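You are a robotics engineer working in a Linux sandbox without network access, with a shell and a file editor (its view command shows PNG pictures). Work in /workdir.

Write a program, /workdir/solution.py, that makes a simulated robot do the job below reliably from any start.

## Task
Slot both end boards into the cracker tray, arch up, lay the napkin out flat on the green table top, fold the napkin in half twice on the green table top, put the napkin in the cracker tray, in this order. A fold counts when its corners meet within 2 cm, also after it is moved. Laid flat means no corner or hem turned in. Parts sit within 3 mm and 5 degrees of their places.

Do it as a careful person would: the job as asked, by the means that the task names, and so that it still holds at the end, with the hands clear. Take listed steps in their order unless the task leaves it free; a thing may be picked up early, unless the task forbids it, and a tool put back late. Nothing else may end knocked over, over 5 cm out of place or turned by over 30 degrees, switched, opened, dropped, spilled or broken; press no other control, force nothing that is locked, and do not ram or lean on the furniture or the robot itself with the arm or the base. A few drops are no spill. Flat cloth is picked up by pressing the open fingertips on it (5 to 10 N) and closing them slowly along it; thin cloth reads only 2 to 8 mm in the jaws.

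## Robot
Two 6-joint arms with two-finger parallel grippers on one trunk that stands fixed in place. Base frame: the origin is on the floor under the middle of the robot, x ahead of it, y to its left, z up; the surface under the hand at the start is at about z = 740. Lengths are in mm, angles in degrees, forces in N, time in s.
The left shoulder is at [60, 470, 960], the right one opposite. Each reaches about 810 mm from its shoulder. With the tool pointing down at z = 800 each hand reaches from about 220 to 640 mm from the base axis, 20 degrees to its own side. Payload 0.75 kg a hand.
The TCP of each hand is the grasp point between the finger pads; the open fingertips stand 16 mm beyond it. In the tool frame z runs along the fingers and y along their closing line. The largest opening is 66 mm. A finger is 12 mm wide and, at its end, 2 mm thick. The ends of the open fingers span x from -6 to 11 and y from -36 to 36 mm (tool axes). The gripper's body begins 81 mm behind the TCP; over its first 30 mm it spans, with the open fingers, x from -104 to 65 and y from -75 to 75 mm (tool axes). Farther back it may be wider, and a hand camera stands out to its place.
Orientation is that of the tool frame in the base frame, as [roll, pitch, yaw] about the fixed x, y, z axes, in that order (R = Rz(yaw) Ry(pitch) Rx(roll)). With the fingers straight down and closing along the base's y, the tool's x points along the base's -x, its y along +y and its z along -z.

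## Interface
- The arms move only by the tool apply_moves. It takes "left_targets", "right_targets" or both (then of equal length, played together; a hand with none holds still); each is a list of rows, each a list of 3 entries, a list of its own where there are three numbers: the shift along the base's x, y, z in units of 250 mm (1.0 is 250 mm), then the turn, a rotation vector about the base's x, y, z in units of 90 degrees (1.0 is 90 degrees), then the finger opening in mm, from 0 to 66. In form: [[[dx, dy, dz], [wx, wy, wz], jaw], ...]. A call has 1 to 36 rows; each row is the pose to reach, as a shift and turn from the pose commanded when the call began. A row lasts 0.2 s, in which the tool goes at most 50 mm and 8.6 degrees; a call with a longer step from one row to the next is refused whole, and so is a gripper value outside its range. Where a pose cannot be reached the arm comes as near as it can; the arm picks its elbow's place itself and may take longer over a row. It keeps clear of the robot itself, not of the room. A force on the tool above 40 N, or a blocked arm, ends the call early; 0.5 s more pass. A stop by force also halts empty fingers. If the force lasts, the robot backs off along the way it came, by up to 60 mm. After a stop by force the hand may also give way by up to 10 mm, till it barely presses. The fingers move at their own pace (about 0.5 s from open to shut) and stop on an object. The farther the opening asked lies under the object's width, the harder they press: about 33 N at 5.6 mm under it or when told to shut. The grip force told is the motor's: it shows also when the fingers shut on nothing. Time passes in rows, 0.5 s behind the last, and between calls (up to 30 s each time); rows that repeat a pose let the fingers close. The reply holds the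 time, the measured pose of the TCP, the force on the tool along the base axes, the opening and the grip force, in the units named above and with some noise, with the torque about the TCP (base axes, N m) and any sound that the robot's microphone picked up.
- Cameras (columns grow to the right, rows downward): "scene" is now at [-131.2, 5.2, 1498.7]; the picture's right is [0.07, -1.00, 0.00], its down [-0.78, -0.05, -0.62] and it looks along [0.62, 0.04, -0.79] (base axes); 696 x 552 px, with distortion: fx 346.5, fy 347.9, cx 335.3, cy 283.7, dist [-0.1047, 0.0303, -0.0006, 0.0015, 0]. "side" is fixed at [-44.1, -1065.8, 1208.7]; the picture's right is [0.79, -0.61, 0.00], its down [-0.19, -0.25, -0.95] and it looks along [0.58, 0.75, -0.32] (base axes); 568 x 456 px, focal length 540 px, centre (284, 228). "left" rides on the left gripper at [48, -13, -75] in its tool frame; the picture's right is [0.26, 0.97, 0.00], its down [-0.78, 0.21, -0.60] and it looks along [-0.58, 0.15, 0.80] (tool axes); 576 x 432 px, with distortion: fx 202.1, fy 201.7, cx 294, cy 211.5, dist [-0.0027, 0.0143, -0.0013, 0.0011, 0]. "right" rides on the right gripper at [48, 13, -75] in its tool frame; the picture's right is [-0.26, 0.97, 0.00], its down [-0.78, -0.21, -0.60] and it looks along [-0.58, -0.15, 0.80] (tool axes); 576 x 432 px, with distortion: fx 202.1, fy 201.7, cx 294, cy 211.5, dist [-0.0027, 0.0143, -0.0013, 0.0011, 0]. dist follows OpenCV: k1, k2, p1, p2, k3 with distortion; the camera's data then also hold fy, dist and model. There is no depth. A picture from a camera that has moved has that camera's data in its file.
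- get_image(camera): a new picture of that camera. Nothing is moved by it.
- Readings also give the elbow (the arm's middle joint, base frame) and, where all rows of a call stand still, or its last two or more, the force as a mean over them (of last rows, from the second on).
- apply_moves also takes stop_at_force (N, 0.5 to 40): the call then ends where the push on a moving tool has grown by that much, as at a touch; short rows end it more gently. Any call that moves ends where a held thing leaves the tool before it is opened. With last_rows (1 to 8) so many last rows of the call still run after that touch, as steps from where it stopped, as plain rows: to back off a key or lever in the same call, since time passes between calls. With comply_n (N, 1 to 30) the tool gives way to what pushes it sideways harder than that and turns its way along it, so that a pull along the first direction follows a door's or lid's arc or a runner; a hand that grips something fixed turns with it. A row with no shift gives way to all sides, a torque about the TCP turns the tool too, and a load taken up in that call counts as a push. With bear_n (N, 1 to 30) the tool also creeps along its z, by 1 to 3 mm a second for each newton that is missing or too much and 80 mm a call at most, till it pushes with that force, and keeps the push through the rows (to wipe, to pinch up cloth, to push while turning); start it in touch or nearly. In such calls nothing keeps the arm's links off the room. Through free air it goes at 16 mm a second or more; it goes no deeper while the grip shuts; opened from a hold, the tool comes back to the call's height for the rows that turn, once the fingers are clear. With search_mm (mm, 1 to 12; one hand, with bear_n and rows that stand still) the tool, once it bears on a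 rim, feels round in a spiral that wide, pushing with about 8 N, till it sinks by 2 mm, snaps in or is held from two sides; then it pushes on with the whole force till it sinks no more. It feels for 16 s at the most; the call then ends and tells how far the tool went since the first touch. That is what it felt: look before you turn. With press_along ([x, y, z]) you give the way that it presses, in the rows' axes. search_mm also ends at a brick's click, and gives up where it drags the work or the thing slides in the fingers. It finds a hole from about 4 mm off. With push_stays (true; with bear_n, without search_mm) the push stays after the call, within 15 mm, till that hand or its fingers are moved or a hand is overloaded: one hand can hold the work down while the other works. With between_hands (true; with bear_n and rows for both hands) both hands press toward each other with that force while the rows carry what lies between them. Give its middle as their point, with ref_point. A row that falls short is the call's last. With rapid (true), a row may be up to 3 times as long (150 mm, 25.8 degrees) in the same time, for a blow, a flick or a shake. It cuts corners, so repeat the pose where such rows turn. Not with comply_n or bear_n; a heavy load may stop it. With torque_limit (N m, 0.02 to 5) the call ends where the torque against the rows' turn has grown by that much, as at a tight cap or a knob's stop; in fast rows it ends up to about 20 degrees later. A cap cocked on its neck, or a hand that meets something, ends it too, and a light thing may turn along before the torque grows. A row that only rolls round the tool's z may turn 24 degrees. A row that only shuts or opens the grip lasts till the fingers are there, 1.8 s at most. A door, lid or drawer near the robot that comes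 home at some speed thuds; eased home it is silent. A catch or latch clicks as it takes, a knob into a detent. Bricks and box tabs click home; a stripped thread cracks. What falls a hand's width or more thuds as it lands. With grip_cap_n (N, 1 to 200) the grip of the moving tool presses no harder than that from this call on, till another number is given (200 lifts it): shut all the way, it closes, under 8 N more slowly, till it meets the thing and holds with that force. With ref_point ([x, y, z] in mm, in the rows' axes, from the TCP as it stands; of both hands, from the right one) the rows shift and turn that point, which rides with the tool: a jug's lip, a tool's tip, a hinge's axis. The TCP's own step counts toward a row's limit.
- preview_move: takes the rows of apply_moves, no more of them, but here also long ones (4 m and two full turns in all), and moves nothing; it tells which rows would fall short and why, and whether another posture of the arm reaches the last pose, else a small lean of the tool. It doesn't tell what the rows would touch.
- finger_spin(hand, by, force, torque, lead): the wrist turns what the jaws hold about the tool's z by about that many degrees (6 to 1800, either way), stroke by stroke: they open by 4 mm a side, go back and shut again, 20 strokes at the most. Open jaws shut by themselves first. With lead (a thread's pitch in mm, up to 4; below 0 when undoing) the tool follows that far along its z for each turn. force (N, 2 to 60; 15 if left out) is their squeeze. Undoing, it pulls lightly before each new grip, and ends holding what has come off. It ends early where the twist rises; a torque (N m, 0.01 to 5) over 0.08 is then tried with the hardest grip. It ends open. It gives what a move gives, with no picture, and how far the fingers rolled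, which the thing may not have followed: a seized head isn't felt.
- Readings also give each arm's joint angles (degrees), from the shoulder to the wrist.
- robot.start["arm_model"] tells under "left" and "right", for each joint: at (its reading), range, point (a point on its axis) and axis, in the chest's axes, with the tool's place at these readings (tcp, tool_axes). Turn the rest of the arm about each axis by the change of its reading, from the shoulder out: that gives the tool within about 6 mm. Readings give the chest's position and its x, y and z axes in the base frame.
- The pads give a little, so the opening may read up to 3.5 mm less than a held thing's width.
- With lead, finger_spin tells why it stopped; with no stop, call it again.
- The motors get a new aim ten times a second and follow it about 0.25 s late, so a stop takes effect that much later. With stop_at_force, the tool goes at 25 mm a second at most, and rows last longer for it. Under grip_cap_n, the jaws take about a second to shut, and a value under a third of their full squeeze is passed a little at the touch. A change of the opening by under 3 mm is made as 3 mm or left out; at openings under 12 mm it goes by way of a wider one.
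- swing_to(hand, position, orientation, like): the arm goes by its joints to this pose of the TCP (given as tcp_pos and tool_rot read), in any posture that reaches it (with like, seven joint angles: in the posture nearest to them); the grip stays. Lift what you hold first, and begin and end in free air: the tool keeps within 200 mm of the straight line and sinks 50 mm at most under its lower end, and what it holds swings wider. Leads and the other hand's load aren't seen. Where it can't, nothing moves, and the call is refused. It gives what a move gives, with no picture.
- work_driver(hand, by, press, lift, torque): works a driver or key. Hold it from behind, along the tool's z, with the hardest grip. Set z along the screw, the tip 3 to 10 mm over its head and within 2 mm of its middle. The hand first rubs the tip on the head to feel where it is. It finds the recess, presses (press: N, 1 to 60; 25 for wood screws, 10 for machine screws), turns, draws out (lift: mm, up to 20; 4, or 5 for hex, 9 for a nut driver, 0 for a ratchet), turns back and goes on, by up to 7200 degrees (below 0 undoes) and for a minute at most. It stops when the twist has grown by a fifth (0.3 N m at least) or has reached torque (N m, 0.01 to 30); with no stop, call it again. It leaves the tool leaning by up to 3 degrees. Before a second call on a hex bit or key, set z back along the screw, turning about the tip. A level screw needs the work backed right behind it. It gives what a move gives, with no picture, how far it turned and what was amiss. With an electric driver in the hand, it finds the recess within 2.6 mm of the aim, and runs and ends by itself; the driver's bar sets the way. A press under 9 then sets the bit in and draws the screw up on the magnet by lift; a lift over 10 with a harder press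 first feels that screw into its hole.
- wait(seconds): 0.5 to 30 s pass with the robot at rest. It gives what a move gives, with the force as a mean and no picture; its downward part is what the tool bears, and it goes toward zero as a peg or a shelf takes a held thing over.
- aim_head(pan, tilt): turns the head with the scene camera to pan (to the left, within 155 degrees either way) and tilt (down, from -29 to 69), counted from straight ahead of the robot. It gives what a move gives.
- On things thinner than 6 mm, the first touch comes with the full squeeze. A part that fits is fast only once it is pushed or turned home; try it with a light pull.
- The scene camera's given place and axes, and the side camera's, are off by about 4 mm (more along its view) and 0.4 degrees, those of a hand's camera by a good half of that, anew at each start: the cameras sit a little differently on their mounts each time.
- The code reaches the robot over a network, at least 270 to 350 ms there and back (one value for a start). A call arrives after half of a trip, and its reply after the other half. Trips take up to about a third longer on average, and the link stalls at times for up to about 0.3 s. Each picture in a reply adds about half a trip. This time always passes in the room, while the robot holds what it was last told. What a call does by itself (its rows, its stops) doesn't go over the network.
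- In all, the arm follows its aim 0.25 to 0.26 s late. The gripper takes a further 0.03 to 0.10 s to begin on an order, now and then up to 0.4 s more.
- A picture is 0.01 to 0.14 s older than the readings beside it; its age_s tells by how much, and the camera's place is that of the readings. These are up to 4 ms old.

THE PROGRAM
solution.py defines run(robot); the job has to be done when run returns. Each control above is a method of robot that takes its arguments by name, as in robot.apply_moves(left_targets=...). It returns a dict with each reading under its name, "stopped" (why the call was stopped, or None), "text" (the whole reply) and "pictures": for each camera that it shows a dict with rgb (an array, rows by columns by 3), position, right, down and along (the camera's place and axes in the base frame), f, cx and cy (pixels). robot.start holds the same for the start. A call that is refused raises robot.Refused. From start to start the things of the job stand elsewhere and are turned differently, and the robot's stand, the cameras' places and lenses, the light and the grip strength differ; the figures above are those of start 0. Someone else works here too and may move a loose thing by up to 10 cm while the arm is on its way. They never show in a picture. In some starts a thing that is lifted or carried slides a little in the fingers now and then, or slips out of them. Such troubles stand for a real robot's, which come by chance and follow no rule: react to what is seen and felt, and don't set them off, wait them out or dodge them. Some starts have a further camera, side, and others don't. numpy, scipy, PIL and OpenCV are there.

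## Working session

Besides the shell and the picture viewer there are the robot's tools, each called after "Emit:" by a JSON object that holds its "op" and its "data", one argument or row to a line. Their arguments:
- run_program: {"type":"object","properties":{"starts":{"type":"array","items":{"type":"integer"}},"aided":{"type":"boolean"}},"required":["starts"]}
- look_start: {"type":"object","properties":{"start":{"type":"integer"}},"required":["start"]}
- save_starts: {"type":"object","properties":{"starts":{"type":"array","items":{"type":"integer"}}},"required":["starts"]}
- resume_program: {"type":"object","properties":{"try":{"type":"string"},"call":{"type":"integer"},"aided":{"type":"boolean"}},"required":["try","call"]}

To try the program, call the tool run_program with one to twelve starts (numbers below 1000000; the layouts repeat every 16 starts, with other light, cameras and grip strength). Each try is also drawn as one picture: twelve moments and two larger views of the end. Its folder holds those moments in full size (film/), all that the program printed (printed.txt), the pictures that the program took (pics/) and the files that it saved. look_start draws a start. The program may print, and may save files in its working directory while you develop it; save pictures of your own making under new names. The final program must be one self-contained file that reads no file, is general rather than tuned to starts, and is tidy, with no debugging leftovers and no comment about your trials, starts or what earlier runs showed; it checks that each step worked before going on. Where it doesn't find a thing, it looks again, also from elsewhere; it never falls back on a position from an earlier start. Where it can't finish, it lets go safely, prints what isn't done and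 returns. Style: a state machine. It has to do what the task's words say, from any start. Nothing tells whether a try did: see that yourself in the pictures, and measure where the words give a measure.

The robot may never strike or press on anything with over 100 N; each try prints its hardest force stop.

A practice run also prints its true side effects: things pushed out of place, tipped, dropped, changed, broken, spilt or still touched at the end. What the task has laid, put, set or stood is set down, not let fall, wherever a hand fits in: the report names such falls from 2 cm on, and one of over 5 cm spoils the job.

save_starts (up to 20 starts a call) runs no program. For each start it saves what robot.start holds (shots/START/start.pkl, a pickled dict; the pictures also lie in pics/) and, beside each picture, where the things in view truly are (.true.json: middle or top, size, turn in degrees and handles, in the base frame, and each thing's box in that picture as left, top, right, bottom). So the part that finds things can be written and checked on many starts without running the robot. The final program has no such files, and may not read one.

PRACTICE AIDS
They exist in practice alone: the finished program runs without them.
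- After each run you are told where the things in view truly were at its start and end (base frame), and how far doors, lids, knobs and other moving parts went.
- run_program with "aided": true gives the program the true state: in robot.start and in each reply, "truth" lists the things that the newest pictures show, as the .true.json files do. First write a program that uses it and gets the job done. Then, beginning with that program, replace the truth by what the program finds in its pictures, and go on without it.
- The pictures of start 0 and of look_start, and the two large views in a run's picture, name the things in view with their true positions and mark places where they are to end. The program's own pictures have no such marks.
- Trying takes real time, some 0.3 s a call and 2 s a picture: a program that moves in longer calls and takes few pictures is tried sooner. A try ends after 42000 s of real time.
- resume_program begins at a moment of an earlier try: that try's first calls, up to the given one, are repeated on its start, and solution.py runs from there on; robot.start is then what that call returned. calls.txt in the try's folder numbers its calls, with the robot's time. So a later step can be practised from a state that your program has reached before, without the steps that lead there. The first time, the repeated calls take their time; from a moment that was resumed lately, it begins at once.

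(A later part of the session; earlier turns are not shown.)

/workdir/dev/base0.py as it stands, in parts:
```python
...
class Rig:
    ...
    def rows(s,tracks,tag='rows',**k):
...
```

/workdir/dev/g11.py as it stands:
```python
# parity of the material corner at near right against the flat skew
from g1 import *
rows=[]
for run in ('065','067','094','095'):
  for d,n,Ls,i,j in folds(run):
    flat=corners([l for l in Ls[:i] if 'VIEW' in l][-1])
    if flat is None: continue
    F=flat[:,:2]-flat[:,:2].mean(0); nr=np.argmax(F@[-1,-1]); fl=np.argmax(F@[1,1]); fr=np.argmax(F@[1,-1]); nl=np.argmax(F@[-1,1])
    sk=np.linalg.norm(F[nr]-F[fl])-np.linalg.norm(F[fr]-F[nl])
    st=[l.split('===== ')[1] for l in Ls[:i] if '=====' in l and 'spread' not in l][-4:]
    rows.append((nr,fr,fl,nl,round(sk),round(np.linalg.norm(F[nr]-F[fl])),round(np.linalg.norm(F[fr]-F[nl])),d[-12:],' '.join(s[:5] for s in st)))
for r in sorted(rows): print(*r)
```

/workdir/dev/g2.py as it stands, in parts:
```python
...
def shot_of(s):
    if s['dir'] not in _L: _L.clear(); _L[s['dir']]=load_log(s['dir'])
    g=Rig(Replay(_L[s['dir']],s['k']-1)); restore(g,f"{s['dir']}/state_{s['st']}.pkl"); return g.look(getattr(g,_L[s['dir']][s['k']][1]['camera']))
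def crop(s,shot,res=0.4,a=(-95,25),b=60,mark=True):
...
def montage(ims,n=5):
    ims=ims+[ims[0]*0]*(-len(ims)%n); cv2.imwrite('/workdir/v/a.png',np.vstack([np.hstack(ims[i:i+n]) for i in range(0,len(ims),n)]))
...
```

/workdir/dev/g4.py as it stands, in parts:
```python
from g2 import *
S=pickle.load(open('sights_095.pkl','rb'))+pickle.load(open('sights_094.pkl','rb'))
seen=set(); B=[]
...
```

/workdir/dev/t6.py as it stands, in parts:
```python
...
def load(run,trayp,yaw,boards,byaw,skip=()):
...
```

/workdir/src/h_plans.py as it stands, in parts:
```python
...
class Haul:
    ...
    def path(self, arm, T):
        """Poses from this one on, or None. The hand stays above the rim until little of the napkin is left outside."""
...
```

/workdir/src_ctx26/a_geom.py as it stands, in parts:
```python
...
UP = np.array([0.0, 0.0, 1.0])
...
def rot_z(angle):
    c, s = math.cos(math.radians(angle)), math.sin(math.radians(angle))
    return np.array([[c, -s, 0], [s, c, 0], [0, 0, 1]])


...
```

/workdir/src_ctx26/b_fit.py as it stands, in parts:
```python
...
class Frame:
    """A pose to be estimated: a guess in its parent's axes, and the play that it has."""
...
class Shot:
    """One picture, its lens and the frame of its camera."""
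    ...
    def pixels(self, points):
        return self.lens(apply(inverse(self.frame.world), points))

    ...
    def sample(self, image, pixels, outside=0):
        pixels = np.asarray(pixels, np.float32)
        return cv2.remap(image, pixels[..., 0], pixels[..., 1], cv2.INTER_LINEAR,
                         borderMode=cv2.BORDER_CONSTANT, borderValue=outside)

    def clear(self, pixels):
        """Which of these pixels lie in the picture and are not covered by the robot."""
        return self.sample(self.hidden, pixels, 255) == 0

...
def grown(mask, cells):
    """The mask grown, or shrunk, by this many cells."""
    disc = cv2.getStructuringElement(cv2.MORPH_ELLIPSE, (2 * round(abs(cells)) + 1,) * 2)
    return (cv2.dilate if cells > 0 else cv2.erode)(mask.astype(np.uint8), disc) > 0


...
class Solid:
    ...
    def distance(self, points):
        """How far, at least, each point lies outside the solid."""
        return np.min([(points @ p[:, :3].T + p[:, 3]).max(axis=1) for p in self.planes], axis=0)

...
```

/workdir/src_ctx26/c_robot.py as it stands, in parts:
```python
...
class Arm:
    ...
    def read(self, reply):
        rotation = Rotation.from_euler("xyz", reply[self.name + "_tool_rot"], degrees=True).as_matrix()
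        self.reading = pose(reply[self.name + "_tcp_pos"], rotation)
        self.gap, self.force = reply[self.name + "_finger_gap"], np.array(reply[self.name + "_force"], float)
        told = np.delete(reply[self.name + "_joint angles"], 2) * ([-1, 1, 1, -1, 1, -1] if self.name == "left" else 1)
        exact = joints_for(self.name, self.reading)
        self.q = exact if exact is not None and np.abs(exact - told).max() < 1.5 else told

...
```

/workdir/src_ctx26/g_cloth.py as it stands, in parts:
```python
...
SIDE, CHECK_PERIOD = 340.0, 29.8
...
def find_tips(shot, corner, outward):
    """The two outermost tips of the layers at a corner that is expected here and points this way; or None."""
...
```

```bash
cd /workdir
cp -r src src_ctx27; cd dev; cat g2.py; cat g10.py; ls ../runs/095_start114/pics | head -50; python3 -c "
import pickle
for r in ('094','095'):
    S=pickle.load(open('sights_%s.pkl'%r,'rb')); print(len(S), type(S[0]), [type(x) for x in (S[0].values() if isinstance(S[0],dict) else S[0])], S[0].keys() if isinstance(S[0],dict) else '')"
```

```text
# collect all 'sight' moments of a run: rectified crop + truth -> sights_RUN.pkl
from v import *
from g1 import corners
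import multiprocessing as mp
def collect(d):
    Ls=open(d+'/dev.txt').read().split('\n'); L=load_log(d); out=[]
    st=sorted(int(f.split('_')[-1][:-4]) for f in glob.glob(d+'/state_*.pkl') if os.path.getsize(f)>500)
    good=[]
    for s in st:
        try: pickle.load(open(f'{d}/state_{s}.pkl','rb')); good.append(s)
        except Exception: pass
    state=None; n=-1
    for l in Ls:
        if '=====' in l: state=l.split()[-1]; n+=state=='fold'
        if '] sight' in l:
            k=int(l.split()[0][1:]); g=Rig(Replay(L,k-1)); restore(g,f'{d}/state_{good[-1]}.pkl'); shot=None
            C=np.array([t for t in L[k][2]['truth'] if t['name']=='napkin'][0]['own_corners']); mid=np.array([t for t in L[k][2]['truth'] if t['name']=='napkin'][0]['centre'])
            m=re.search(r'sight \[\s*(\S+)\s+(\S+)\s*\] spread (\d+)',l); c=np.array([float(m.group(1)),float(m.group(2)),TABLE_Z+2+8*(state=='tidy')])
            out.append(dict(name='%s.%d@%d'%(d.split('start')[1],n,k),dir=d,k=k,state=state,st=good[-1],C=C,c=c,o=unit((c-mid)*[1,1,0]),seen=int(m.group(3)),true=spatial.distance.pdist(C).max()))
    return out
_L={}
def shot_of(s):
    if s['dir'] not in _L: _L.clear(); _L[s['dir']]=load_log(s['dir'])
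    g=Rig(Replay(_L[s['dir']],s['k']-1)); restore(g,f"{s['dir']}/state_{s['st']}.pkl"); return g.look(getattr(g,_L[s['dir']][s['k']][1]['camera']))
def crop(s,shot,res=0.4,a=(-95,25),b=60,mark=True):
    ahead,aside=np.meshgrid(np.arange(a[1],a[0],-res),np.arange(b,-b,-res),indexing='ij'); o=s['o']; w=np.cross(UP,o)
    P=s['c']+ahead[...,None]*o+aside[...,None]*w; px=shot.pixels(P.reshape(-1,3)).reshape(*ahead.shape,2).astype(np.float32)
    im=cv2.remap(shot.rgb[:,:,::-1].astype(np.uint8),px[...,0],px[...,1],cv2.INTER_CUBIC)
    if mark:
        for c in s['C']:
            q=shot.on_level(shot.pixels([c]),s['c'][2])[0]-s['c']; cv2.circle(im,(int((b-q@w)/res),int((a[1]-q@o)/res)),3,(255,0,255),-1)
        cv2.putText(im,'%s %d/%d'%(s['name'],s['seen'],s['true']),(3,14),0,0.45,(255,255,255),1)
    return im
def montage(ims,n=5):
    ims=ims+[ims[0]*0]*(-len(ims)%n); cv2.imwrite('/workdir/v/a.png',np.vstack([np.hstack(ims[i:i+n]) for i in range(0,len(ims),n)]))
if __name__=='__main__':
    run=sys.argv[1]
    with mp.Pool(2) as p: S=sum(p.map(collect,sorted(glob.glob(f'/workdir/runs/{run}_start*'))),[])
    pickle.dump(S,open(f'sights_{run}.pkl','wb')); print(len(S))
    B=[s for s in S if s['true']-s['seen']>12]; print(len(B))
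    montage([crop(s,shot_of(s)) for s in B[:20]])
from g1 import *
import ast
rows=[]
for run in ('094','095'):
  for d,n,Ls,i,j in folds(run):
    seg=Ls[i:j]; rel=[l for l in seg if '] released' in l]; pin=[l for l in seg if '] pinch' in l]; fol=[l for l in seg if '] follow' in l]; tk=[l for l in seg if '] take' in l][0]
    if len(rel)<2: continue
    flat=corners([l for l in Ls[:i] if 'VIEW' in l][-1]); A=corners(rel[0]); Z=corners(rel[1]); st=np.argsort(A[:,1]); S,M=st[:2],st[2:]
    far=flat[:,0]>flat[:,0].mean(); T,B=(S if far[S[0]] else S[::-1]); I,O=(M if far[M[0]] else M[::-1])
    tp=lambda l:np.array([[float(x) for x in m.split()] for m in re.findall(r'tip \[(.*?)\]',l)])
    c=[l for l in Ls[:i] if '   cloth' in l][-1]; Sn=np.array(ast.literal_eval(re.search(r'cloth (\[\[.*?\]\])',c).group(1)),float)
    L,Rr=(Sn[2]+Sn[3])/2,(Sn[0]+Sn[1])/2; u=(L-Rr)/np.linalg.norm(L-Rr); P=tp(pin[0]); pl=np.array([[float(x) for x in m.split()] for m in re.findall(r'[lr] \[(.*?)\]',tk)])
    a,b=(L-P[0,:2])@u,(P[1,:2]-Rr)@u; pa,pb=(L-pl[0])@u,(pl[1]-Rr)@u
    f1=tp(fol[2]); sw=tp(fol[3])[0]; u1=(f1[0]-f1[1])[:2]; u1/=np.linalg.norm(u1); v=np.array([u1[1],-u1[0]])
    land=(sw-f1[1])[:2]; lag=(Z[[I,O]].mean(0)-Z[[T,B]].mean(0))[:2]; mv=(Z[[T,B]].mean(0)-A[[T,B]].mean(0))[:2]
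    a1=(A[[I,O]].mean(0)-f1[0])[:2]@u1; b1=(f1[1]-A[[T,B]].mean(0))[:2]@u1
    rows.append((lag@u1,lag@v,b-a,pb-pa,b1-a1,land@u1,land@v))
    print(d.split('start')[1].rjust(3),n,'lag %3.0f %3.0f | inset l %3.0f r %3.0f planned %3.0f %3.0f after f1 %3.0f %3.0f | land %3.0f %3.0f static moved %2.0f %2.0f'%(lag@u1,lag@v,a,b,pa,pb,a1,b1,land@u1,land@v,mv@u1,mv@v),re.findall(r'lean \d+ ?a?',tk))
R=np.array(rows); R=R[R[:,0]<30]
def reg(y,X,names):
    X1=np.c_[X,np.ones(len(y))]; c=np.linalg.lstsq(X1,y,rcond=None)[0]; r=y-X1@c; se=np.sqrt(np.diag(np.linalg.inv(X1.T@X1)))*r.std()
    print('  ',' '.join('%s %.2f(%.2f)'%z for z in zip(names+['1'],c,se)),'res %.1f of %.1f'%(r.std(),y.std()))
reg(R[:,0],R[:,[2,5]],['b-a','land']); reg(R[:,0],R[:,[3,5]],['planned','land']); reg(R[:,0],R[:,[4,5]],['true','land']); reg(R[:,1],R[:,[6]],['land v'])
000_left.json
000_left.png
000_right.json
000_right.png
000_scene.json
000_scene.png
000_side.json
000_side.png
004_scene.json
004_scene.png
006_right.json
006_right.png
008_left.json
008_left.png
011_right.json
011_right.png
013_right.json
013_right.png
014_left.json
014_left.png
018_right.json
018_right.png
019_left.json
019_left.png
022_scene.json
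022_scene.png
023_scene.json
023_scene.png
026_right.json
026_right.png
027_scene.json
027_scene.png
041_scene.json
041_scene.png
042_scene.json
042_scene.png
043_scene.json
043_scene.png
045_right.json
045_right.png
048_right.json
048_right.png
052_right.json
052_right.png
053_scene.json
053_scene.png
066_right.json
066_right.png
067_scene.json
067_scene.png
85 <class 'dict'> [<class 'str'>, <class 'str'>, <class 'int'>, <class 'str'>, <class 'int'>, <class 'numpy.ndarray'>, <class 'numpy.ndarray'>, <class 'numpy.ndarray'>, <class 'int'>, <class 'numpy.float64'>] dict_keys(['name', 'dir', 'k', 'state', 'st', 'C', 'c', 'o', 'seen', 'true'])
27 <class 'dict'> [<class 'str'>, <class 'str'>, <class 'int'>, <class 'str'>, <class 'int'>, <class 'numpy.ndarray'>, <class 'numpy.ndarray'>, <class 'numpy.ndarray'>, <class 'int'>, <class 'numpy.float64'>] dict_keys(['name', 'dir', 'k', 'state', 'st', 'C', 'c', 'o', 'seen', 'true'])
```

```bash
cd /workdir/dev; python3 g10.py | tail -18; cat > g12.py <<'E'
from g2 import *
S=pickle.load(open('sights_095.pkl','rb'))
print([(s['name'],s['state'][0],s['seen'],int(s['true'])) for s in S])
B=[s for s in S if s['state']=='gather']; seen=set(); out=[]
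for s in B:
    if s['name'].split('@')[0] not in seen: seen.add(s['name'].split('@')[0]); out.append(s)
montage([crop(s,shot_of(s),res=0.33,a=(-85,22),b=62) for s in out],4)
E
python3 g12.py
```

```text
106 1 lag  14   7 | inset l  15 r  18 planned  13  13 after f1  13  15 | land   2  11 static moved  0 -1 ['lean 0 ', 'lean 0']
107 0 lag   0  -0 | inset l  23 r  18 planned  18  13 after f1  26  14 | land  -1  11 static moved -0  0 ['lean 5 ', 'lean 0']
107 1 lag  30 -13 | inset l  22 r  19 planned  19  12 after f1  23  14 | land  -1  13 static moved -1 -1 ['lean 5 ', 'lean 0']
108 0 lag   4   5 | inset l  21 r  18 planned  18  12 after f1  23  14 | land  -3  12 static moved  0  0 ['lean 5 ', 'lean 0']
109 0 lag -11  -2 | inset l  24 r  19 planned  18  13 after f1  27  -2 | land   3   7 static moved -4  4 ['lean 5 ', 'lean 0']
110 0 lag   2  -2 | inset l  23 r  18 planned  18  13 after f1  31  11 | land   4  10 static moved  0  0 ['lean 5 ', 'lean 0']
111 0 lag  13   3 | inset l  16 r  26 planned  13  18 after f1  14  20 | land   3  11 static moved  0  0 ['lean 0 ', 'lean 15']
112 0 lag   3   2 | inset l  24 r  18 planned  18  13 after f1  22  16 | land   3  10 static moved  1  0 ['lean 5 ', 'lean 0']
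114 0 lag  46   0 | inset l  22 r  19 planned  18  13 after f1  15  26 | land   4   9 static moved  1  0 ['lean 5 ', 'lean 0']
115 0 lag  24  15 | inset l  23 r  23 planned  18  18 after f1  24  17 | land   1  12 static moved  0  0 ['lean 5 ', 'lean 5']
116 0 lag  12   6 | inset l  22 r  25 planned  18  18 after f1  24  22 | land   3  12 static moved  0  0 ['lean 5 ', 'lean 5']
117 0 lag   6   2 | inset l  22 r  22 planned  18  13 after f1  25  18 | land   2   9 static moved -1 -0 ['lean 5 ', 'lean 0']
118 0 lag  10   2 | inset l  19 r  17 planned  18  13 after f1  14  24 | land   1  11 static moved -1 -1 ['lean 5 ', 'lean 0']
119 0 lag   2 -11 | inset l  21 r  25 planned  18  18 after f1  20  13 | land   4   8 static moved -1  0 ['lean 5 ', 'lean 5']
   b-a 0.73(0.30) land -0.38(0.71) 1 8.44(1.87) res 6.5 of 7.0
   planned 0.95(0.41) land -0.44(0.72) 1 10.59(2.43) res 6.5 of 7.0
   true 0.38(0.10) land 0.31(0.61) 1 7.90(1.56) res 5.7 of 7.0
   land v 1.38(0.43) 1 -12.15(4.37) res 4.2 of 4.9
[('108.0@255', 'g', 3, 8), ('108.0@280', 't', 4, 11), ('109.0@232', 'g', 21, 19), ('109.0@243', 'g', 2, 7), ('109.0@268', 't', 9, 7), ('110.0@178', 'g', 15, 17), ('110.0@207', 't', 2, 23), ('111.0@186', 'g', 3, 16), ('111.0@211', 't', 4, 23), ('112.0@164', 'g', 15, 17), ('112.0@189', 't', 6, 21), ('114.0@186', 'g', 10, 53), ('114.0@210', 't', 45, 43), ('114.0@220', 't', 35, 36), ('114.0@230', 't', 3, 28), ('115.0@194', 'g', 18, 20), ('115.0@205', 'g', 14, 17), ('115.0@230', 't', 5, 24), ('116.0@214', 'g', 8, 13), ('116.0@238', 't', 5, 12), ('117.0@166', 'g', 13, 17), ('117.0@190', 't', 7, 25), ('118.0@175', 'g', 12, 18), ('118.0@199', 't', 3, 21), ('119.0@261', 'g', 22, 29), ('119.0@272', 'g', 13, 31), ('119.0@297', 't', 15, 31)]
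```

View /workdir/v/a.png

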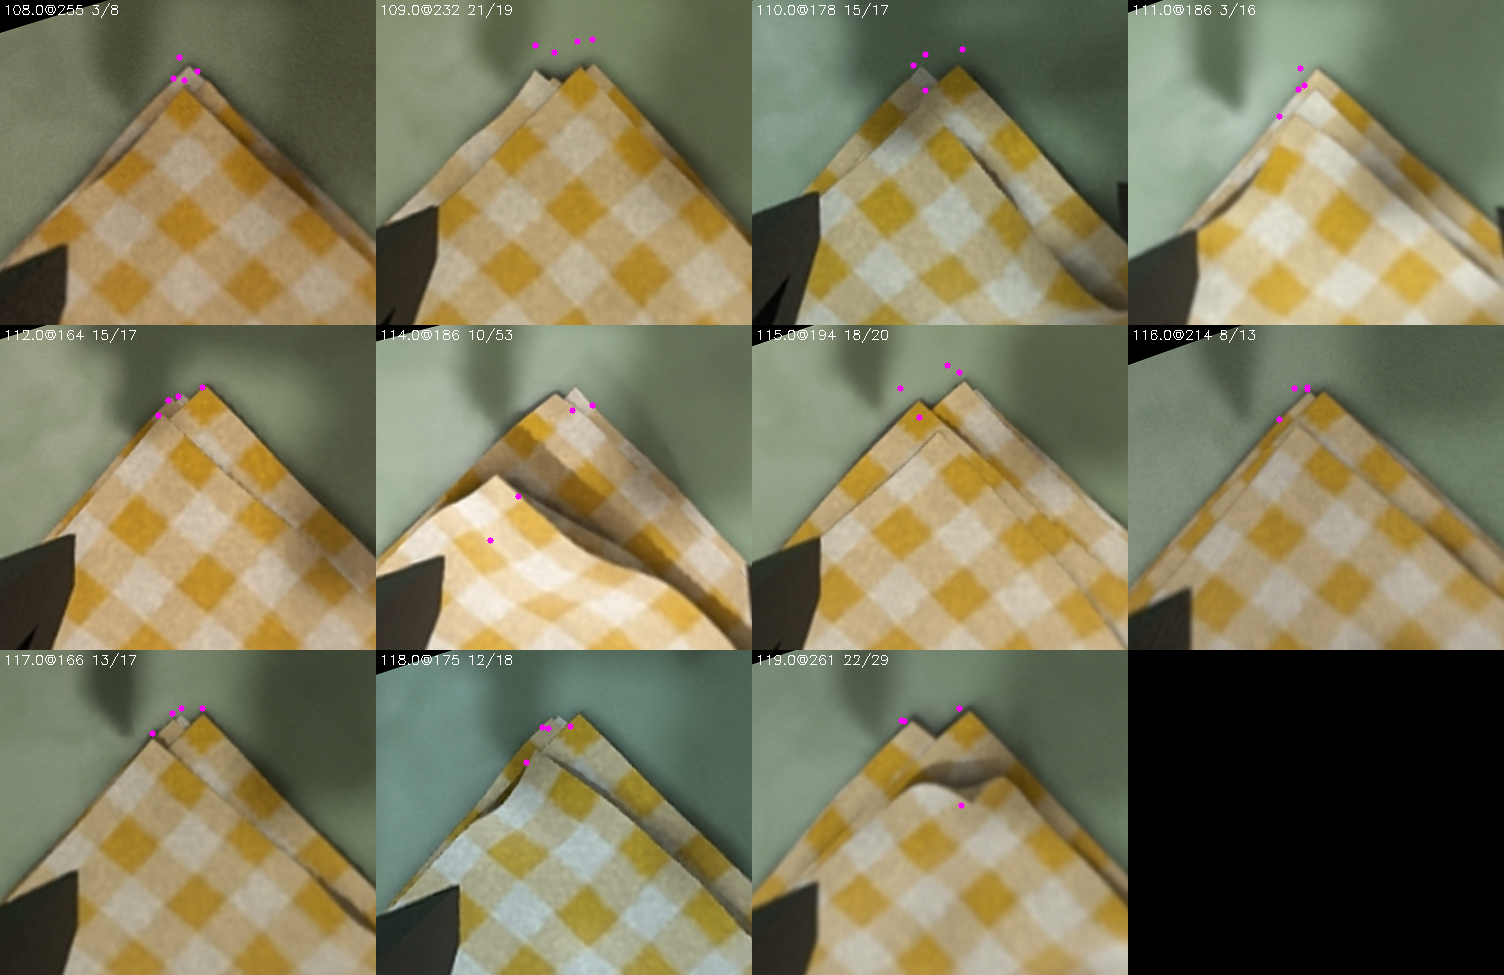

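```bash
cd /workdir/dev; cat v.py | head -40; grep -n "class Shot" -A48 ../src/b_fit.py; grep -n "def patches" -A8 ../src/*.py; grep -n "def grown" -A8 ../src/*.py
```

```text
from u import *
import re
for f in sorted(glob.glob('/workdir/src/[b-y]_*.py')): exec(compile(open(f).read(),f,'exec'))
def draw(shot,bodies,others=(),k=2,crop=None):
    im=cv2.resize(shot.rgb[:,:,::-1].astype(np.uint8),None,fx=k,fy=k,interpolation=cv2.INTER_CUBIC)
    for c in cv2.findContours(shot.hidden,cv2.RETR_LIST,cv2.CHAIN_APPROX_NONE)[0]: cv2.polylines(im,[c*k],True,(255,128,0),1)
    A=[]
    for b in bodies:
        e=Edges(shot,b,list(bodies)+list(others))
        if not len(e.at): continue
        e.seek_edge(1.5); A.append(e.at)
        for p,w,m in zip(e.at,e.weight/e.density,e.misses()):
            cv2.circle(im,tuple(np.round(((p+.5)*k-.5)*16).astype(int)),14,(255,255,0) if w>.3 and abs(m)<.8 else (0,0,255),-1,cv2.LINE_AA,4)
    if crop and A:
        A=np.vstack(A); a=np.maximum((A.min(0)-crop)*k,0).astype(int); b=((A.max(0)+crop)*k).astype(int); im=im[a[1]:b[1],a[0]:b[0]]
    return im
class Fake:
    class Refused(Exception): pass
    def __init__(s,start): s.start=start
    def get_image(s,camera): return {'pictures':s.start['pictures']}
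def start_rig(s): return Rig(Fake(pickle.load(open(f'/workdir/shots/{s}/start.pkl','rb'))))
def start_truth(s): return json.load(open(f'/workdir/shots/{s}/pics/000_scene.true.json'))['things']
def load_log(run):
    d=glob.glob(f'/workdir/runs/{run}*')[0] if not os.path.isdir(run) else run
    L=pickle.load(open(d+'/log.pkl','rb')); files=sorted(glob.glob(d+'/pics/*.png'))
    by={}
    for f in files: by.setdefault(os.path.basename(f)[:-4].split('_')[1],[]).append(f)
    for cam,fs in by.items():
        ents=[e[2]['pictures'][cam] for e in L if cam in (e[2].get('pictures') or {})]
        for p,f in zip(ents[::-1],fs[::-1]): p['rgb']=cv2.imread(f)[:,:,::-1].copy(); p['file']=f
    return L
class Replay:
    class Refused(Exception): pass
    def __init__(s,L,at=0):
        s.L=L; s.k=at
        s.start=[e[2] for e in L[:at+1] if 'left_tcp_pos' in e[2]][-1]; s.truth=L[at][2].get('truth')
    def thing(s, name): return [t for t in s.truth or [] if t["name"] == name and "centre" in t]
    def __getattr__(s,name):
        def f(**k):
            s.k+=1; n,_,r,_=s.L[s.k]
36:class Shot:
37-    """One picture, its lens and the frame of its camera."""
38-
39-    def __init__(self, picture, frame):
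40-        self.frame = frame
41-        self.rgb = np.asarray(picture["rgb"], np.float32)
42-        self.focal = np.array([picture["f"], picture.get("fy", picture["f"])], float)
43-        self.centre = np.array([picture["cx"], picture["cy"]], float)
44-        self.dist = np.asarray(picture.get("dist", np.zeros(5)), float)
45-        self.hand = None
46-        self.hidden = np.zeros(self.rgb.shape[:2], np.uint8)
47-        self.smooth = cv2.GaussianBlur(self.rgb, (0, 0), 0.7)
48-        log = np.log(self.smooth + 4)
49-        red, yellow, light = log[..., 0] - log[..., 1], log[..., 1] - log[..., 2], self.smooth[..., 1]
50-        lit = light > 45
51-        green = lit & (red < np.percentile(red[lit], 2) + 0.07) if lit.any() else ~lit
52-        self.table_rgb = np.median(self.smooth[green], axis=0)
53-        self.red = red - np.median(red[green])
54-        self.yellow = yellow - np.median(yellow[green])
55-        self.light = light / np.median(light[green])
56-
57-    def lens(self, local):
58-        """Pixels of points given in the camera's axes."""
59-        x, y = (local[..., :2] / np.maximum(local[..., 2:], 1.0)).T
60-        k1, k2, p1, p2, _ = self.dist
61-        r = np.minimum(x * x + y * y, 3.5)
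62-        k = 1 + k1 * r + k2 * r * r
63-        bent = [x * k + 2 * p1 * x * y + p2 * (r + 2 * x * x), y * k + 2 * p2 * x * y + p1 * (r + 2 * y * y)]
64-        return np.array(bent).T * self.focal + self.centre
65-
66-    def pixels(self, points):
67-        return self.lens(apply(inverse(self.frame.world), points))
68-
69-    def rays(self, pixels):
70-        K = np.array([[self.focal[0], 0, self.centre[0]], [0, self.focal[1], self.centre[1]], [0, 0, 1]])
71-        flat = cv2.undistortPoints(np.asarray(pixels, float).reshape(-1, 1, 2), K, self.dist)[:, 0]
72-        return np.c_[flat, np.ones(len(flat))] @ self.frame.world[:3, :3].T
73-
74-    def on_level(self, pixels, z=TABLE_Z):
75-        eye, rays = self.frame.world[:3, 3], self.rays(pixels)
76-        return eye + rays * ((z - eye[2]) / np.minimum(rays[:, 2], -1e-3))[:, None]
77-
78-    def sample(self, image, pixels, outside=0):
79-        pixels = np.asarray(pixels, np.float32)
80-        return cv2.remap(image, pixels[..., 0], pixels[..., 1], cv2.INTER_LINEAR,
81-                         borderMode=cv2.BORDER_CONSTANT, borderValue=outside)
82-
83-    def clear(self, pixels):
84-        """Which of these pixels lie in the picture and are not covered by the robot."""
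../src/d_survey.py:58:def patches(mask):
../src/d_survey.py-59-    """The connected parts of a mask, the largest first."""
../src/d_survey.py-60-    labels, count = ndimage.label(mask)
../src/d_survey.py-61-    sizes = np.bincount(labels.ravel(), minlength=count + 1)[1:]
../src/d_survey.py-62-    return [labels == k + 1 for k in np.argsort(-sizes)[:8]]
../src/d_survey.py-63-
../src/d_survey.py-64-
../src/d_survey.py-65-def green_likeness(shot):
../src/d_survey.py-66-    sunlight = 0.3 * np.clip(shot.yellow, 0, 0.2) + 0.1 * np.clip(shot.light - 1.15, 0, 0.3)
../src/b_fit.py:105:def grown(mask, cells):
../src/b_fit.py-106-    """The mask grown, or shrunk, by this many cells."""
../src/b_fit.py-107-    disc = cv2.getStructuringElement(cv2.MORPH_ELLIPSE, (2 * round(abs(cells)) + 1,) * 2)
../src/b_fit.py-108-    return (cv2.dilate if cells > 0 else cv2.erode)(mask.astype(np.uint8), disc) > 0
../src/b_fit.py-109-
../src/b_fit.py-110-
../src/b_fit.py-111-def box(xs, ys, zs):
../src/b_fit.py-112-    return np.array([[x, y, z] for x in xs for y in ys for z in zs], float)
../src/b_fit.py-113-
```

```bash
cd /workdir
cd dev; cat > g13.py <<'E'
from g2 import *
def chart_of(s,shot,spin=0):
    u,v=np.meshgrid(np.arange(-84,20,1.0),np.arange(-84,20,1.0),indexing='ij')
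    A,B=rot_z(45+spin)@s['o'],rot_z(-45+spin)@s['o']
    P=s['c']+u[...,None]*A+v[...,None]*B; px=shot.pixels(P.reshape(-1,3)).reshape(*u.shape,2)
    return shot.sample(shot.yellow,px),shot.sample(shot.red,px),shot.clear(px),P
if __name__=='__main__':
    S=pickle.load(open('sights_095.pkl','rb')); ims=[]
    for s in S[:20]:
        y,r,c,_=chart_of(s,shot_of(s)); print(s['name'],np.percentile(y[(r>0.1)&c],[5,15,35,50,65,85,95]).round(2))
        im=cv2.resize(np.clip((y+0.2)*200,0,255).astype(np.uint8)*c,None,fx=2.5,fy=2.5); ims.append(im)
    montage(ims,5)
E
python3 - <<'E'
import numpy as np; np.set_printoptions(precision=2)
import runpy; runpy.run_path('g13.py',run_name='__main__')
E
```

```text
108.0@255 [-0.13 -0.1   0.04  0.06  0.11  0.58  0.84]
108.0@280 [-0.09 -0.01  0.11  0.14  0.17  0.54  1.04]
109.0@232 [-0.14 -0.12  0.01  0.04  0.09  0.58  0.83]
109.0@243 [-0.14 -0.12  0.01  0.04  0.09  0.57  0.81]
109.0@268 [-0.11 -0.06  0.05  0.09  0.14  0.38  0.9 ]
110.0@178 [-0.13 -0.08  0.04  0.06  0.14  0.67  0.98]
110.0@207 [-0.08  0.    0.08  0.1   0.16  0.48  1.05]
111.0@186 [-0.11 -0.08  0.02  0.05  0.1   0.48  0.77]
111.0@211 [-0.08 -0.02  0.07  0.1   0.15  0.31  0.92]
112.0@164 [-0.13 -0.09  0.04  0.06  0.16  0.68  0.89]
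112.0@189 [-0.09 -0.    0.08  0.11  0.16  0.55  0.97]
114.0@186 [-0.12 -0.06  0.02  0.07  0.16  0.43  0.86]
114.0@210 [-0.09 -0.03  0.08  0.13  0.18  0.54  1.04]
114.0@220 [-0.1  -0.04  0.07  0.13  0.17  0.47  1.  ]
114.0@230 [-0.09 -0.02  0.1   0.14  0.18  0.37  0.99]
115.0@194 [-0.13 -0.1   0.02  0.04  0.1   0.59  0.78]
115.0@205 [-0.13 -0.1   0.01  0.04  0.09  0.56  0.75]
115.0@230 [-0.07 -0.    0.11  0.14  0.16  0.61  1.09]
116.0@214 [-0.11 -0.06  0.05  0.07  0.16  0.56  0.78]
116.0@238 [-0.08  0.01  0.07  0.1   0.14  0.54  0.97]
```

View /workdir/v/a.png

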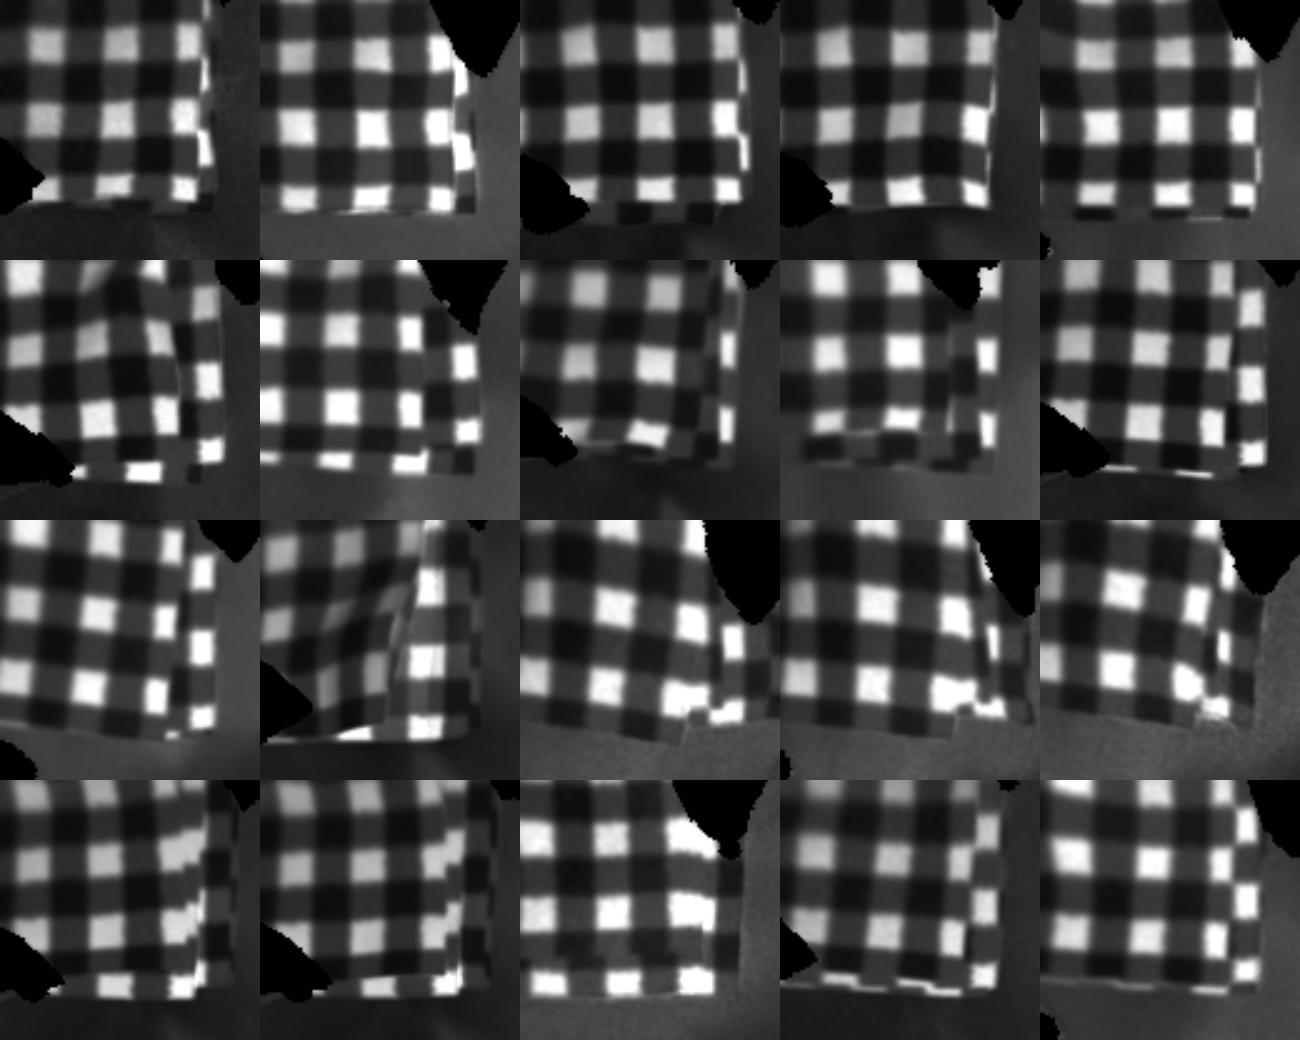

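```bash
cd /workdir/dev; cat > top.py <<'E'
def find_top_tip(shot, corner, outward, dbg=None, least=0.8):
    """The tip of the uppermost layer at such a corner: as far out as its checks follow each other in order; or None."""
    u, v = np.meshgrid(np.arange(-90, 20, 1.0), np.arange(-90, 20, 1.0), indexing="ij")
    points = corner + u[..., None] * (rot_z(45) @ outward) + v[..., None] * (rot_z(-45) @ outward)
    pixels = shot.pixels(points.reshape(-1, 3)).reshape(*u.shape, 2)
    yellow, cloth = shot.sample(shot.yellow, pixels), (shot.sample(shot.red, pixels) > 0.085) & shot.clear(pixels)
    shade = np.interp(yellow - np.median(yellow[:70, :70][cloth[:70, :70]]), [-0.15, 0, 0.45], [-1, 0, 1]).astype(np.float32)
    step, nodes = np.clip(np.arange(-7, 8, dtype=np.float32) / 1.5, -1, 1), []
    for kind in itertools.product((-1, 1), (-1, 1)):
        match = np.pad(cv2.matchTemplate(shade, kind[0] * step[:, None] + kind[1] * step, cv2.TM_CCOEFF_NORMED), 7)
        found = (match > least) & (match == ndimage.maximum_filter(match, 9)) & grown(cloth, -5)
        nodes += [(*cell, *kind) for cell in np.argwhere(found)]
    if len(nodes) < 4:
        return None
    cells, kinds = np.hsplit(np.array(nodes), 2)
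    linked = np.abs(np.abs(cells[:, None] - cells) - CHECK_PERIOD / 2 * (kinds[:, None] != kinds)).max(axis=2) < 4.2
    linked &= (kinds[:, None] != kinds).sum(axis=2) == 1
    labels = sparse.csgraph.connected_components(linked)[1]
    top = np.flatnonzero(labels == np.bincount(labels, 200.0 - cells.sum(axis=1)).argmax())
    last = cells[top[cells[top].sum(axis=1).argmax()]]
    if dbg is not None: dbg.update(shade=shade, cells=cells, top=top, linked=linked, last=last)
    return points[tuple(last)] + outward * 15
E
cat > g14.py <<'E'
from g2 import *
from scipy import sparse
exec(open('top.py').read())
class Lite:
    pass
def cache():
    S=pickle.load(open('sights_094.pkl','rb'))+pickle.load(open('sights_095.pkl','rb'))
    for s in S:
        sh=shot_of(s); sh.smooth=None; sh.rgb=sh.rgb.astype(np.uint8); sh.frame=Frame(sh.frame.world); sh.hand=None; s['shot']=vars(sh); s['shot']['frame']=sh.frame.world
    pickle.dump(S,open('/tmp/sights.pkl','wb'))
def load():
    if not os.path.exists('/tmp/sights.pkl'): cache()
    S=pickle.load(open('/tmp/sights.pkl','rb'))
    for s in S:
        sh=Shot.__new__(Shot); vars(sh).update(s['shot']); sh.frame=Frame(sh.frame); s['shot']=sh
    return S
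if __name__=='__main__':
    S=load(); ims=[]; rows=[]
    for s in S:
        sh=s['shot']; d={}; tips=find_tips(sh,s['c'],s['o']); t=find_top_tip(sh,s['c'],s['o'],d)
        sp=99 if t is None or tips is None else spatial.distance.pdist(np.vstack([tips,t])).max(); s['sp']=sp; s['d']=d; s['t']=t
        rows.append((round(s['true']),s['seen'],round(sp),s['name']+s['state'][0]))
    print(' '.join('%d:%d/%d'%r[:3] for r in sorted(rows)))
    bad=[s for s in S if abs(s['sp']-s['true'])>8 and min(s['sp'],s['true'])<26]; print(len(bad))
    for s in bad[:20]:
        im=crop(s,s['shot'],res=0.4); o=s['o']; w=np.cross(UP,o); d=s['d']
        def px(P): q=P-s['c']; return (int((60-q@w)/.4),int((25-q@o)/.4))
        if d:
            for k,c in enumerate(d['cells']):
                P=s['c']+(c[0]-90)*(rot_z(45)@o)+(c[1]-90)*(rot_z(-45)@o); cv2.circle(im,px(P),2,(255,0,0) if k in d['top'] else (0,0,255),-1)
            cv2.circle(im,px(s['t']),5,(255,255,0),1)
        cv2.putText(im,'%d'%s['sp'],(3,30),0,0.5,(255,255,0),1); ims.append(im)
    montage(ims,5)
E
time python3 g14.py
```

```text
7:2/3 8:3/9 8:9/11 8:10/10 10:12/12 11:12/12 11:12/13 11:13/12 12:4/15 12:5/13 12:18/18 13:3/12 13:14/14 14:2/11 14:2/60 14:8/14 14:8/21 15:2/8 15:2/17 15:17/17 15:19/20 16:17/19 16:19/21 17:3/11 17:3/15 17:9/21 17:15/17 17:19/19 17:20/20 17:20/26 18:12/12 18:12/17 18:13/18 18:14/18 18:15/18 19:16/15 19:17/27 19:21/21 19:22/22 20:13/12 20:18/18 20:20/21 20:22/22 21:2/19 21:4/15 21:6/20 22:3/20 22:4/22 22:5/25 22:24/24 23:2/23 23:5/18 23:15/15 23:28/28 24:4/23 24:4/27 24:5/22 24:22/18 24:25/21 24:27/27 24:29/28 25:3/19 25:5/23 25:7/23 25:7/26 25:24/30 26:28/28 27:3/23 28:5/17 28:15/27 28:29/29 29:3/22 30:22/22 30:31/32 30:34/31 31:13/18 31:14/29 31:15/19 31:33/34 32:34/35 33:35/35 34:33/34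 34:37/37 35:37/37 36:35/15 36:37/38 37:37/37 37:39/39 38:39/39 38:40/40 38:40/40 38:40/41 40:12/32 40:40/41 40:49/49 41:8/39 42:15/15 43:45/46 44:24/24 45:12/20 46:48/47 47:3/11 47:7/35 47:47/47 47:50/49 54:10/56 54:54/55 67:15/3 70:7/64 72:16/17 75:21/94 76:5/47
14
real	0m16.739s
user	0m14.689s
sys	0m1.222s
```

View /workdir/v/a.png

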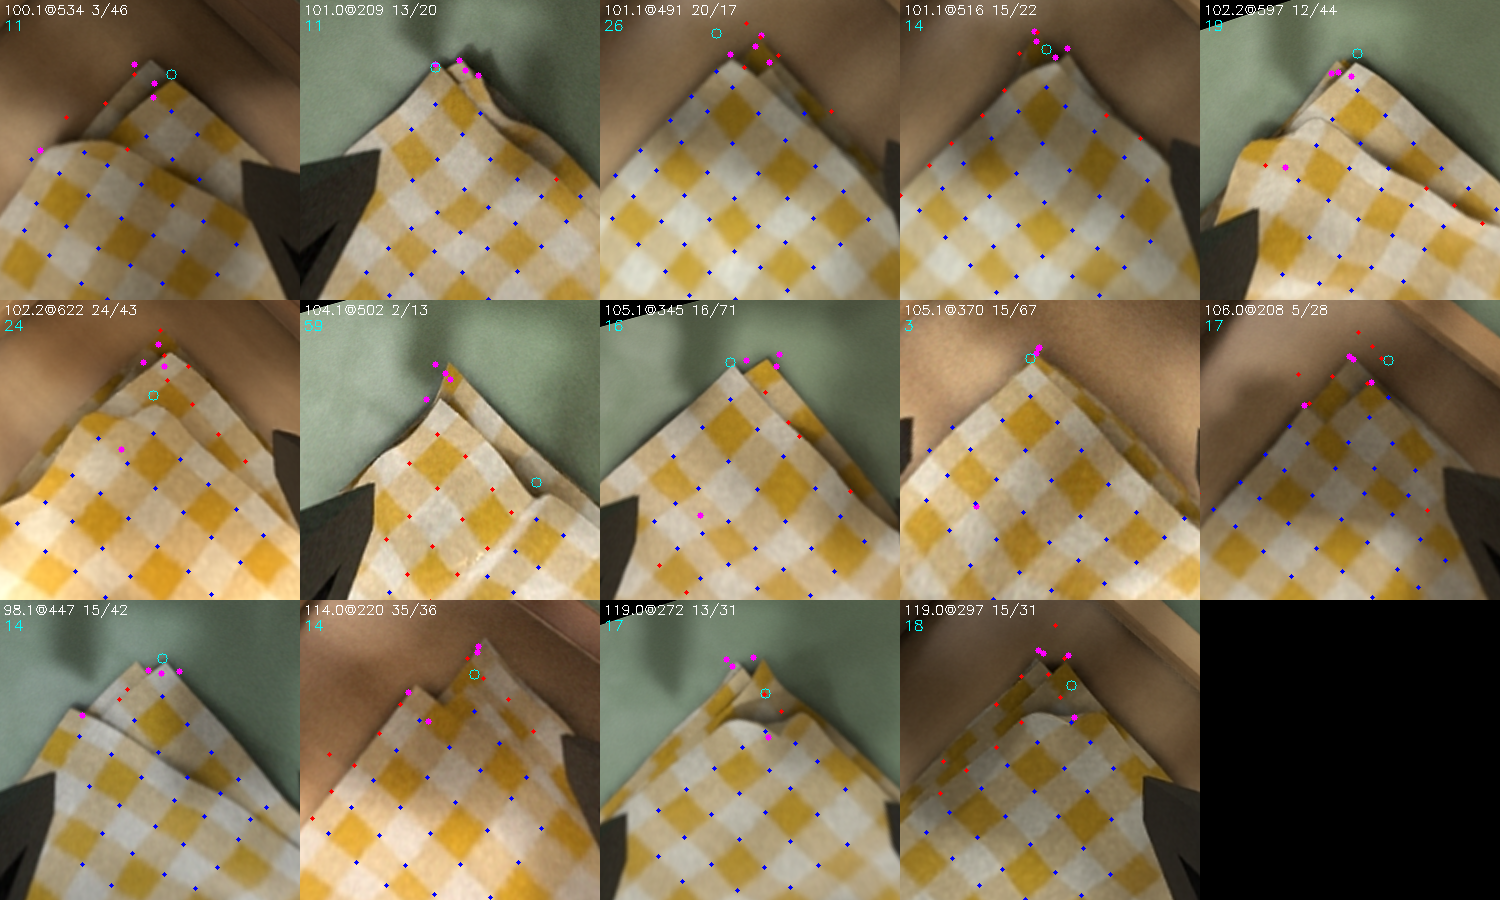

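```bash
cd /workdir/dev; cat > top.py <<'E'
LEAST=float(os.environ.get('LEAST',0.86)); TOL=float(os.environ.get('TOL',4.2))
def find_top_tip(shot, corner, outward, dbg=None):
    """The tip of the uppermost layer at such a corner: as far out as its checks follow each other in order; or None."""
    u, v = np.meshgrid(np.arange(-80, 20, 1.0), np.arange(-80, 20, 1.0), indexing="ij")
    points = corner + u[..., None] * (rot_z(45) @ outward) + v[..., None] * (rot_z(-45) @ outward)
    pixels = shot.pixels(points.reshape(-1, 3)).reshape(*u.shape, 2)
    yellow, cloth = shot.sample(shot.yellow, pixels), (shot.sample(shot.red, pixels) > 0.085) & shot.clear(pixels)
    shade = np.interp(yellow - np.median(yellow[:60, :60]), [-0.15, 0, 0.45], [-1, 0, 1]).astype(np.float32)
    step, nodes, sc = np.clip(np.arange(-7, 8, dtype=np.float32) / 1.5, -1, 1), [], []
    for kind in itertools.product((-1, 1), (-1, 1)):
        match = np.pad(cv2.matchTemplate(shade, kind[0] * step[:, None] + kind[1] * step, cv2.TM_CCOEFF_NORMED), 7)
        found = (match > LEAST) & (match == ndimage.maximum_filter(match, 9)) & grown(cloth, -5)
        nodes += [(*cell, *kind) for cell in np.argwhere(found)]; sc+=list(match[found])
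    o=np.argsort([n[0]+n[1] for n in nodes]); nodes=[nodes[k] for k in o]; sc=[sc[k] for k in o]
    seen = ndimage.binary_erosion(shot.clear(pixels), iterations=11)
    top, idx = [], []
    for n,node in enumerate(nodes):
        backed = []
        for axis in np.eye(2):
            before = np.r_[node[:2] - axis * CHECK_PERIOD / 2, node[2:] * (1 - 2 * axis)]
            backed.append(1 if any(np.abs((other - before) * [1, 1, 9, 9]).max() < TOL for other in top) else 
                          0 if before[:2].min() < 11 or not seen[tuple(before[:2].astype(int))] else -2)
        if sum(backed) >= (0 if max(node[:2]) < 40 else 1):
            top.append(np.array(node)); idx.append(n)
    if not top: return None
    last = top[-1][:2]
    if dbg is not None: dbg.update(shade=shade, cells=np.array(nodes)[:,:2]+10, top=idx, last=last, sc=sc)
    return points[tuple(last)] + outward * 15
E
sed -i "s/cv2.putText(im,'%d'%s\['sp'\]/cv2.putText(im,'%d %.2f'%(s['sp'],d['sc'][d['top'][-1]] if d else 0)/" g14.py
for L in 0.8 0.9 0.86; do LEAST=$L python3 g14.py; done
```

```text
7:2/3 8:3/7 8:9/11 8:10/10 10:12/12 11:12/12 11:12/13 11:13/12 12:4/8 12:5/13 12:18/18 13:3/12 13:14/38 14:2/11 14:2/15 14:8/14 14:8/65 15:2/16 15:2/22 15:17/53 15:19/45 16:17/18 16:19/45 17:3/11 17:3/15 17:9/56 17:15/17 17:19/29 17:20/20 17:20/20 18:12/12 18:12/17 18:13/18 18:14/18 18:15/18 19:16/15 19:17/17 19:21/21 19:22/22 20:13/12 20:18/18 20:20/21 20:22/22 21:2/19 21:4/16 21:6/20 22:3/20 22:4/35 22:5/21 22:24/24 23:2/24 23:5/18 23:15/15 23:28/28 24:4/23 24:4/27 24:5/22 24:22/18 24:25/21 24:27/27 24:29/60 25:3/19 25:5/21 25:7/23 25:7/26 25:24/24 26:28/28 27:3/23 28:5/26 28:15/27 28:29/29 29:3/22 30:22/33 30:31/32 30:34/31 31:13/30 31:14/45 31:15/19 31:33/34 32:34/35 33:35/47 34:33/34 34:37/37 35:37/37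 36:35/32 36:37/38 37:37/37 37:39/63 38:39/39 38:40/40 38:40/40 38:40/41 40:12/26 40:40/41 40:49/49 41:8/39 42:15/38 43:45/45 44:24/24 45:12/53 46:48/47 47:3/11 47:7/58 47:47/47 47:50/49 54:10/56 54:54/55 67:15/3 70:7/64 72:16/17 75:21/94 76:5/35
16
7:2/3 8:3/7 8:9/11 8:10/10 10:12/12 11:12/12 11:12/22 11:13/12 12:4/8 12:5/13 12:18/18 13:3/12 13:14/38 14:2/11 14:2/30 14:8/14 14:8/76 15:2/16 15:2/22 15:17/53 15:19/45 16:17/18 16:19/45 17:3/11 17:3/15 17:9/56 17:15/17 17:19/29 17:20/20 17:20/20 18:12/12 18:12/17 18:13/18 18:14/18 18:15/18 19:16/15 19:17/17 19:21/21 19:22/22 20:13/12 20:18/18 20:20/21 20:22/22 21:2/19 21:4/16 21:6/20 22:3/20 22:4/35 22:5/21 22:24/24 23:2/24 23:5/18 23:15/15 23:28/28 24:4/23 24:4/27 24:5/22 24:22/18 24:25/21 24:27/27 24:29/60 25:3/19 25:5/21 25:7/23 25:7/26 25:24/24 26:28/28 27:3/23 28:5/26 28:15/27 28:29/29 29:3/22 30:22/33 30:31/32 30:34/31 31:13/30 31:14/45 31:15/29 31:33/34 32:34/35 33:35/47 34:33/34 34:37/37 35:37/37 36:35/32 36:37/38 37:37/37 37:39/63 38:39/39 38:40/40 38:40/40 38:40/41 40:12/26 40:40/41 40:49/49 41:8/39 42:15/38 43:45/55 44:24/24 45:12/53 46:48/47 47:3/11 47:7/58 47:47/47 47:50/49 54:10/56 54:54/55 67:15/3 70:7/74 72:16/17 75:21/94 76:5/60
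17
7:2/3 8:3/7 8:9/11 8:10/10 10:12/12 11:12/12 11:12/13 11:13/12 12:4/8 12:5/13 12:18/18 13:3/12 13:14/38 14:2/11 14:2/30 14:8/14 14:8/68 15:2/16 15:2/22 15:17/53 15:19/45 16:17/18 16:19/45 17:3/11 17:3/15 17:9/56 17:15/17 17:19/29 17:20/20 17:20/20 18:12/12 18:12/17 18:13/18 18:14/18 18:15/18 19:16/15 19:17/17 19:21/21 19:22/22 20:13/12 20:18/18 20:20/21 20:22/22 21:2/19 21:4/16 21:6/20 22:3/20 22:4/35 22:5/21 22:24/24 23:2/24 23:5/18 23:15/15 23:28/28 24:4/23 24:4/27 24:5/22 24:22/18 24:25/21 24:27/27 24:29/60 25:3/19 25:5/21 25:7/23 25:7/26 25:24/24 26:28/28 27:3/23 28:5/26 28:15/27 28:29/29 29:3/22 30:22/33 30:31/32 30:34/31 31:13/30 31:14/45 31:15/19 31:33/34 32:34/35 33:35/47 34:33/34 34:37/37 35:37/37 36:35/32 36:37/38 37:37/37 37:39/63 38:39/39 38:40/40 38:40/40 38:40/41 40:12/26 40:40/41 40:49/49 41:8/39 42:15/38 43:45/45 44:24/24 45:12/53 46:48/47 47:3/11 47:7/58 47:47/47 47:50/49 54:10/56 54:54/55 67:15/3 70:7/74 72:16/17 75:21/94 76:5/35
17
```

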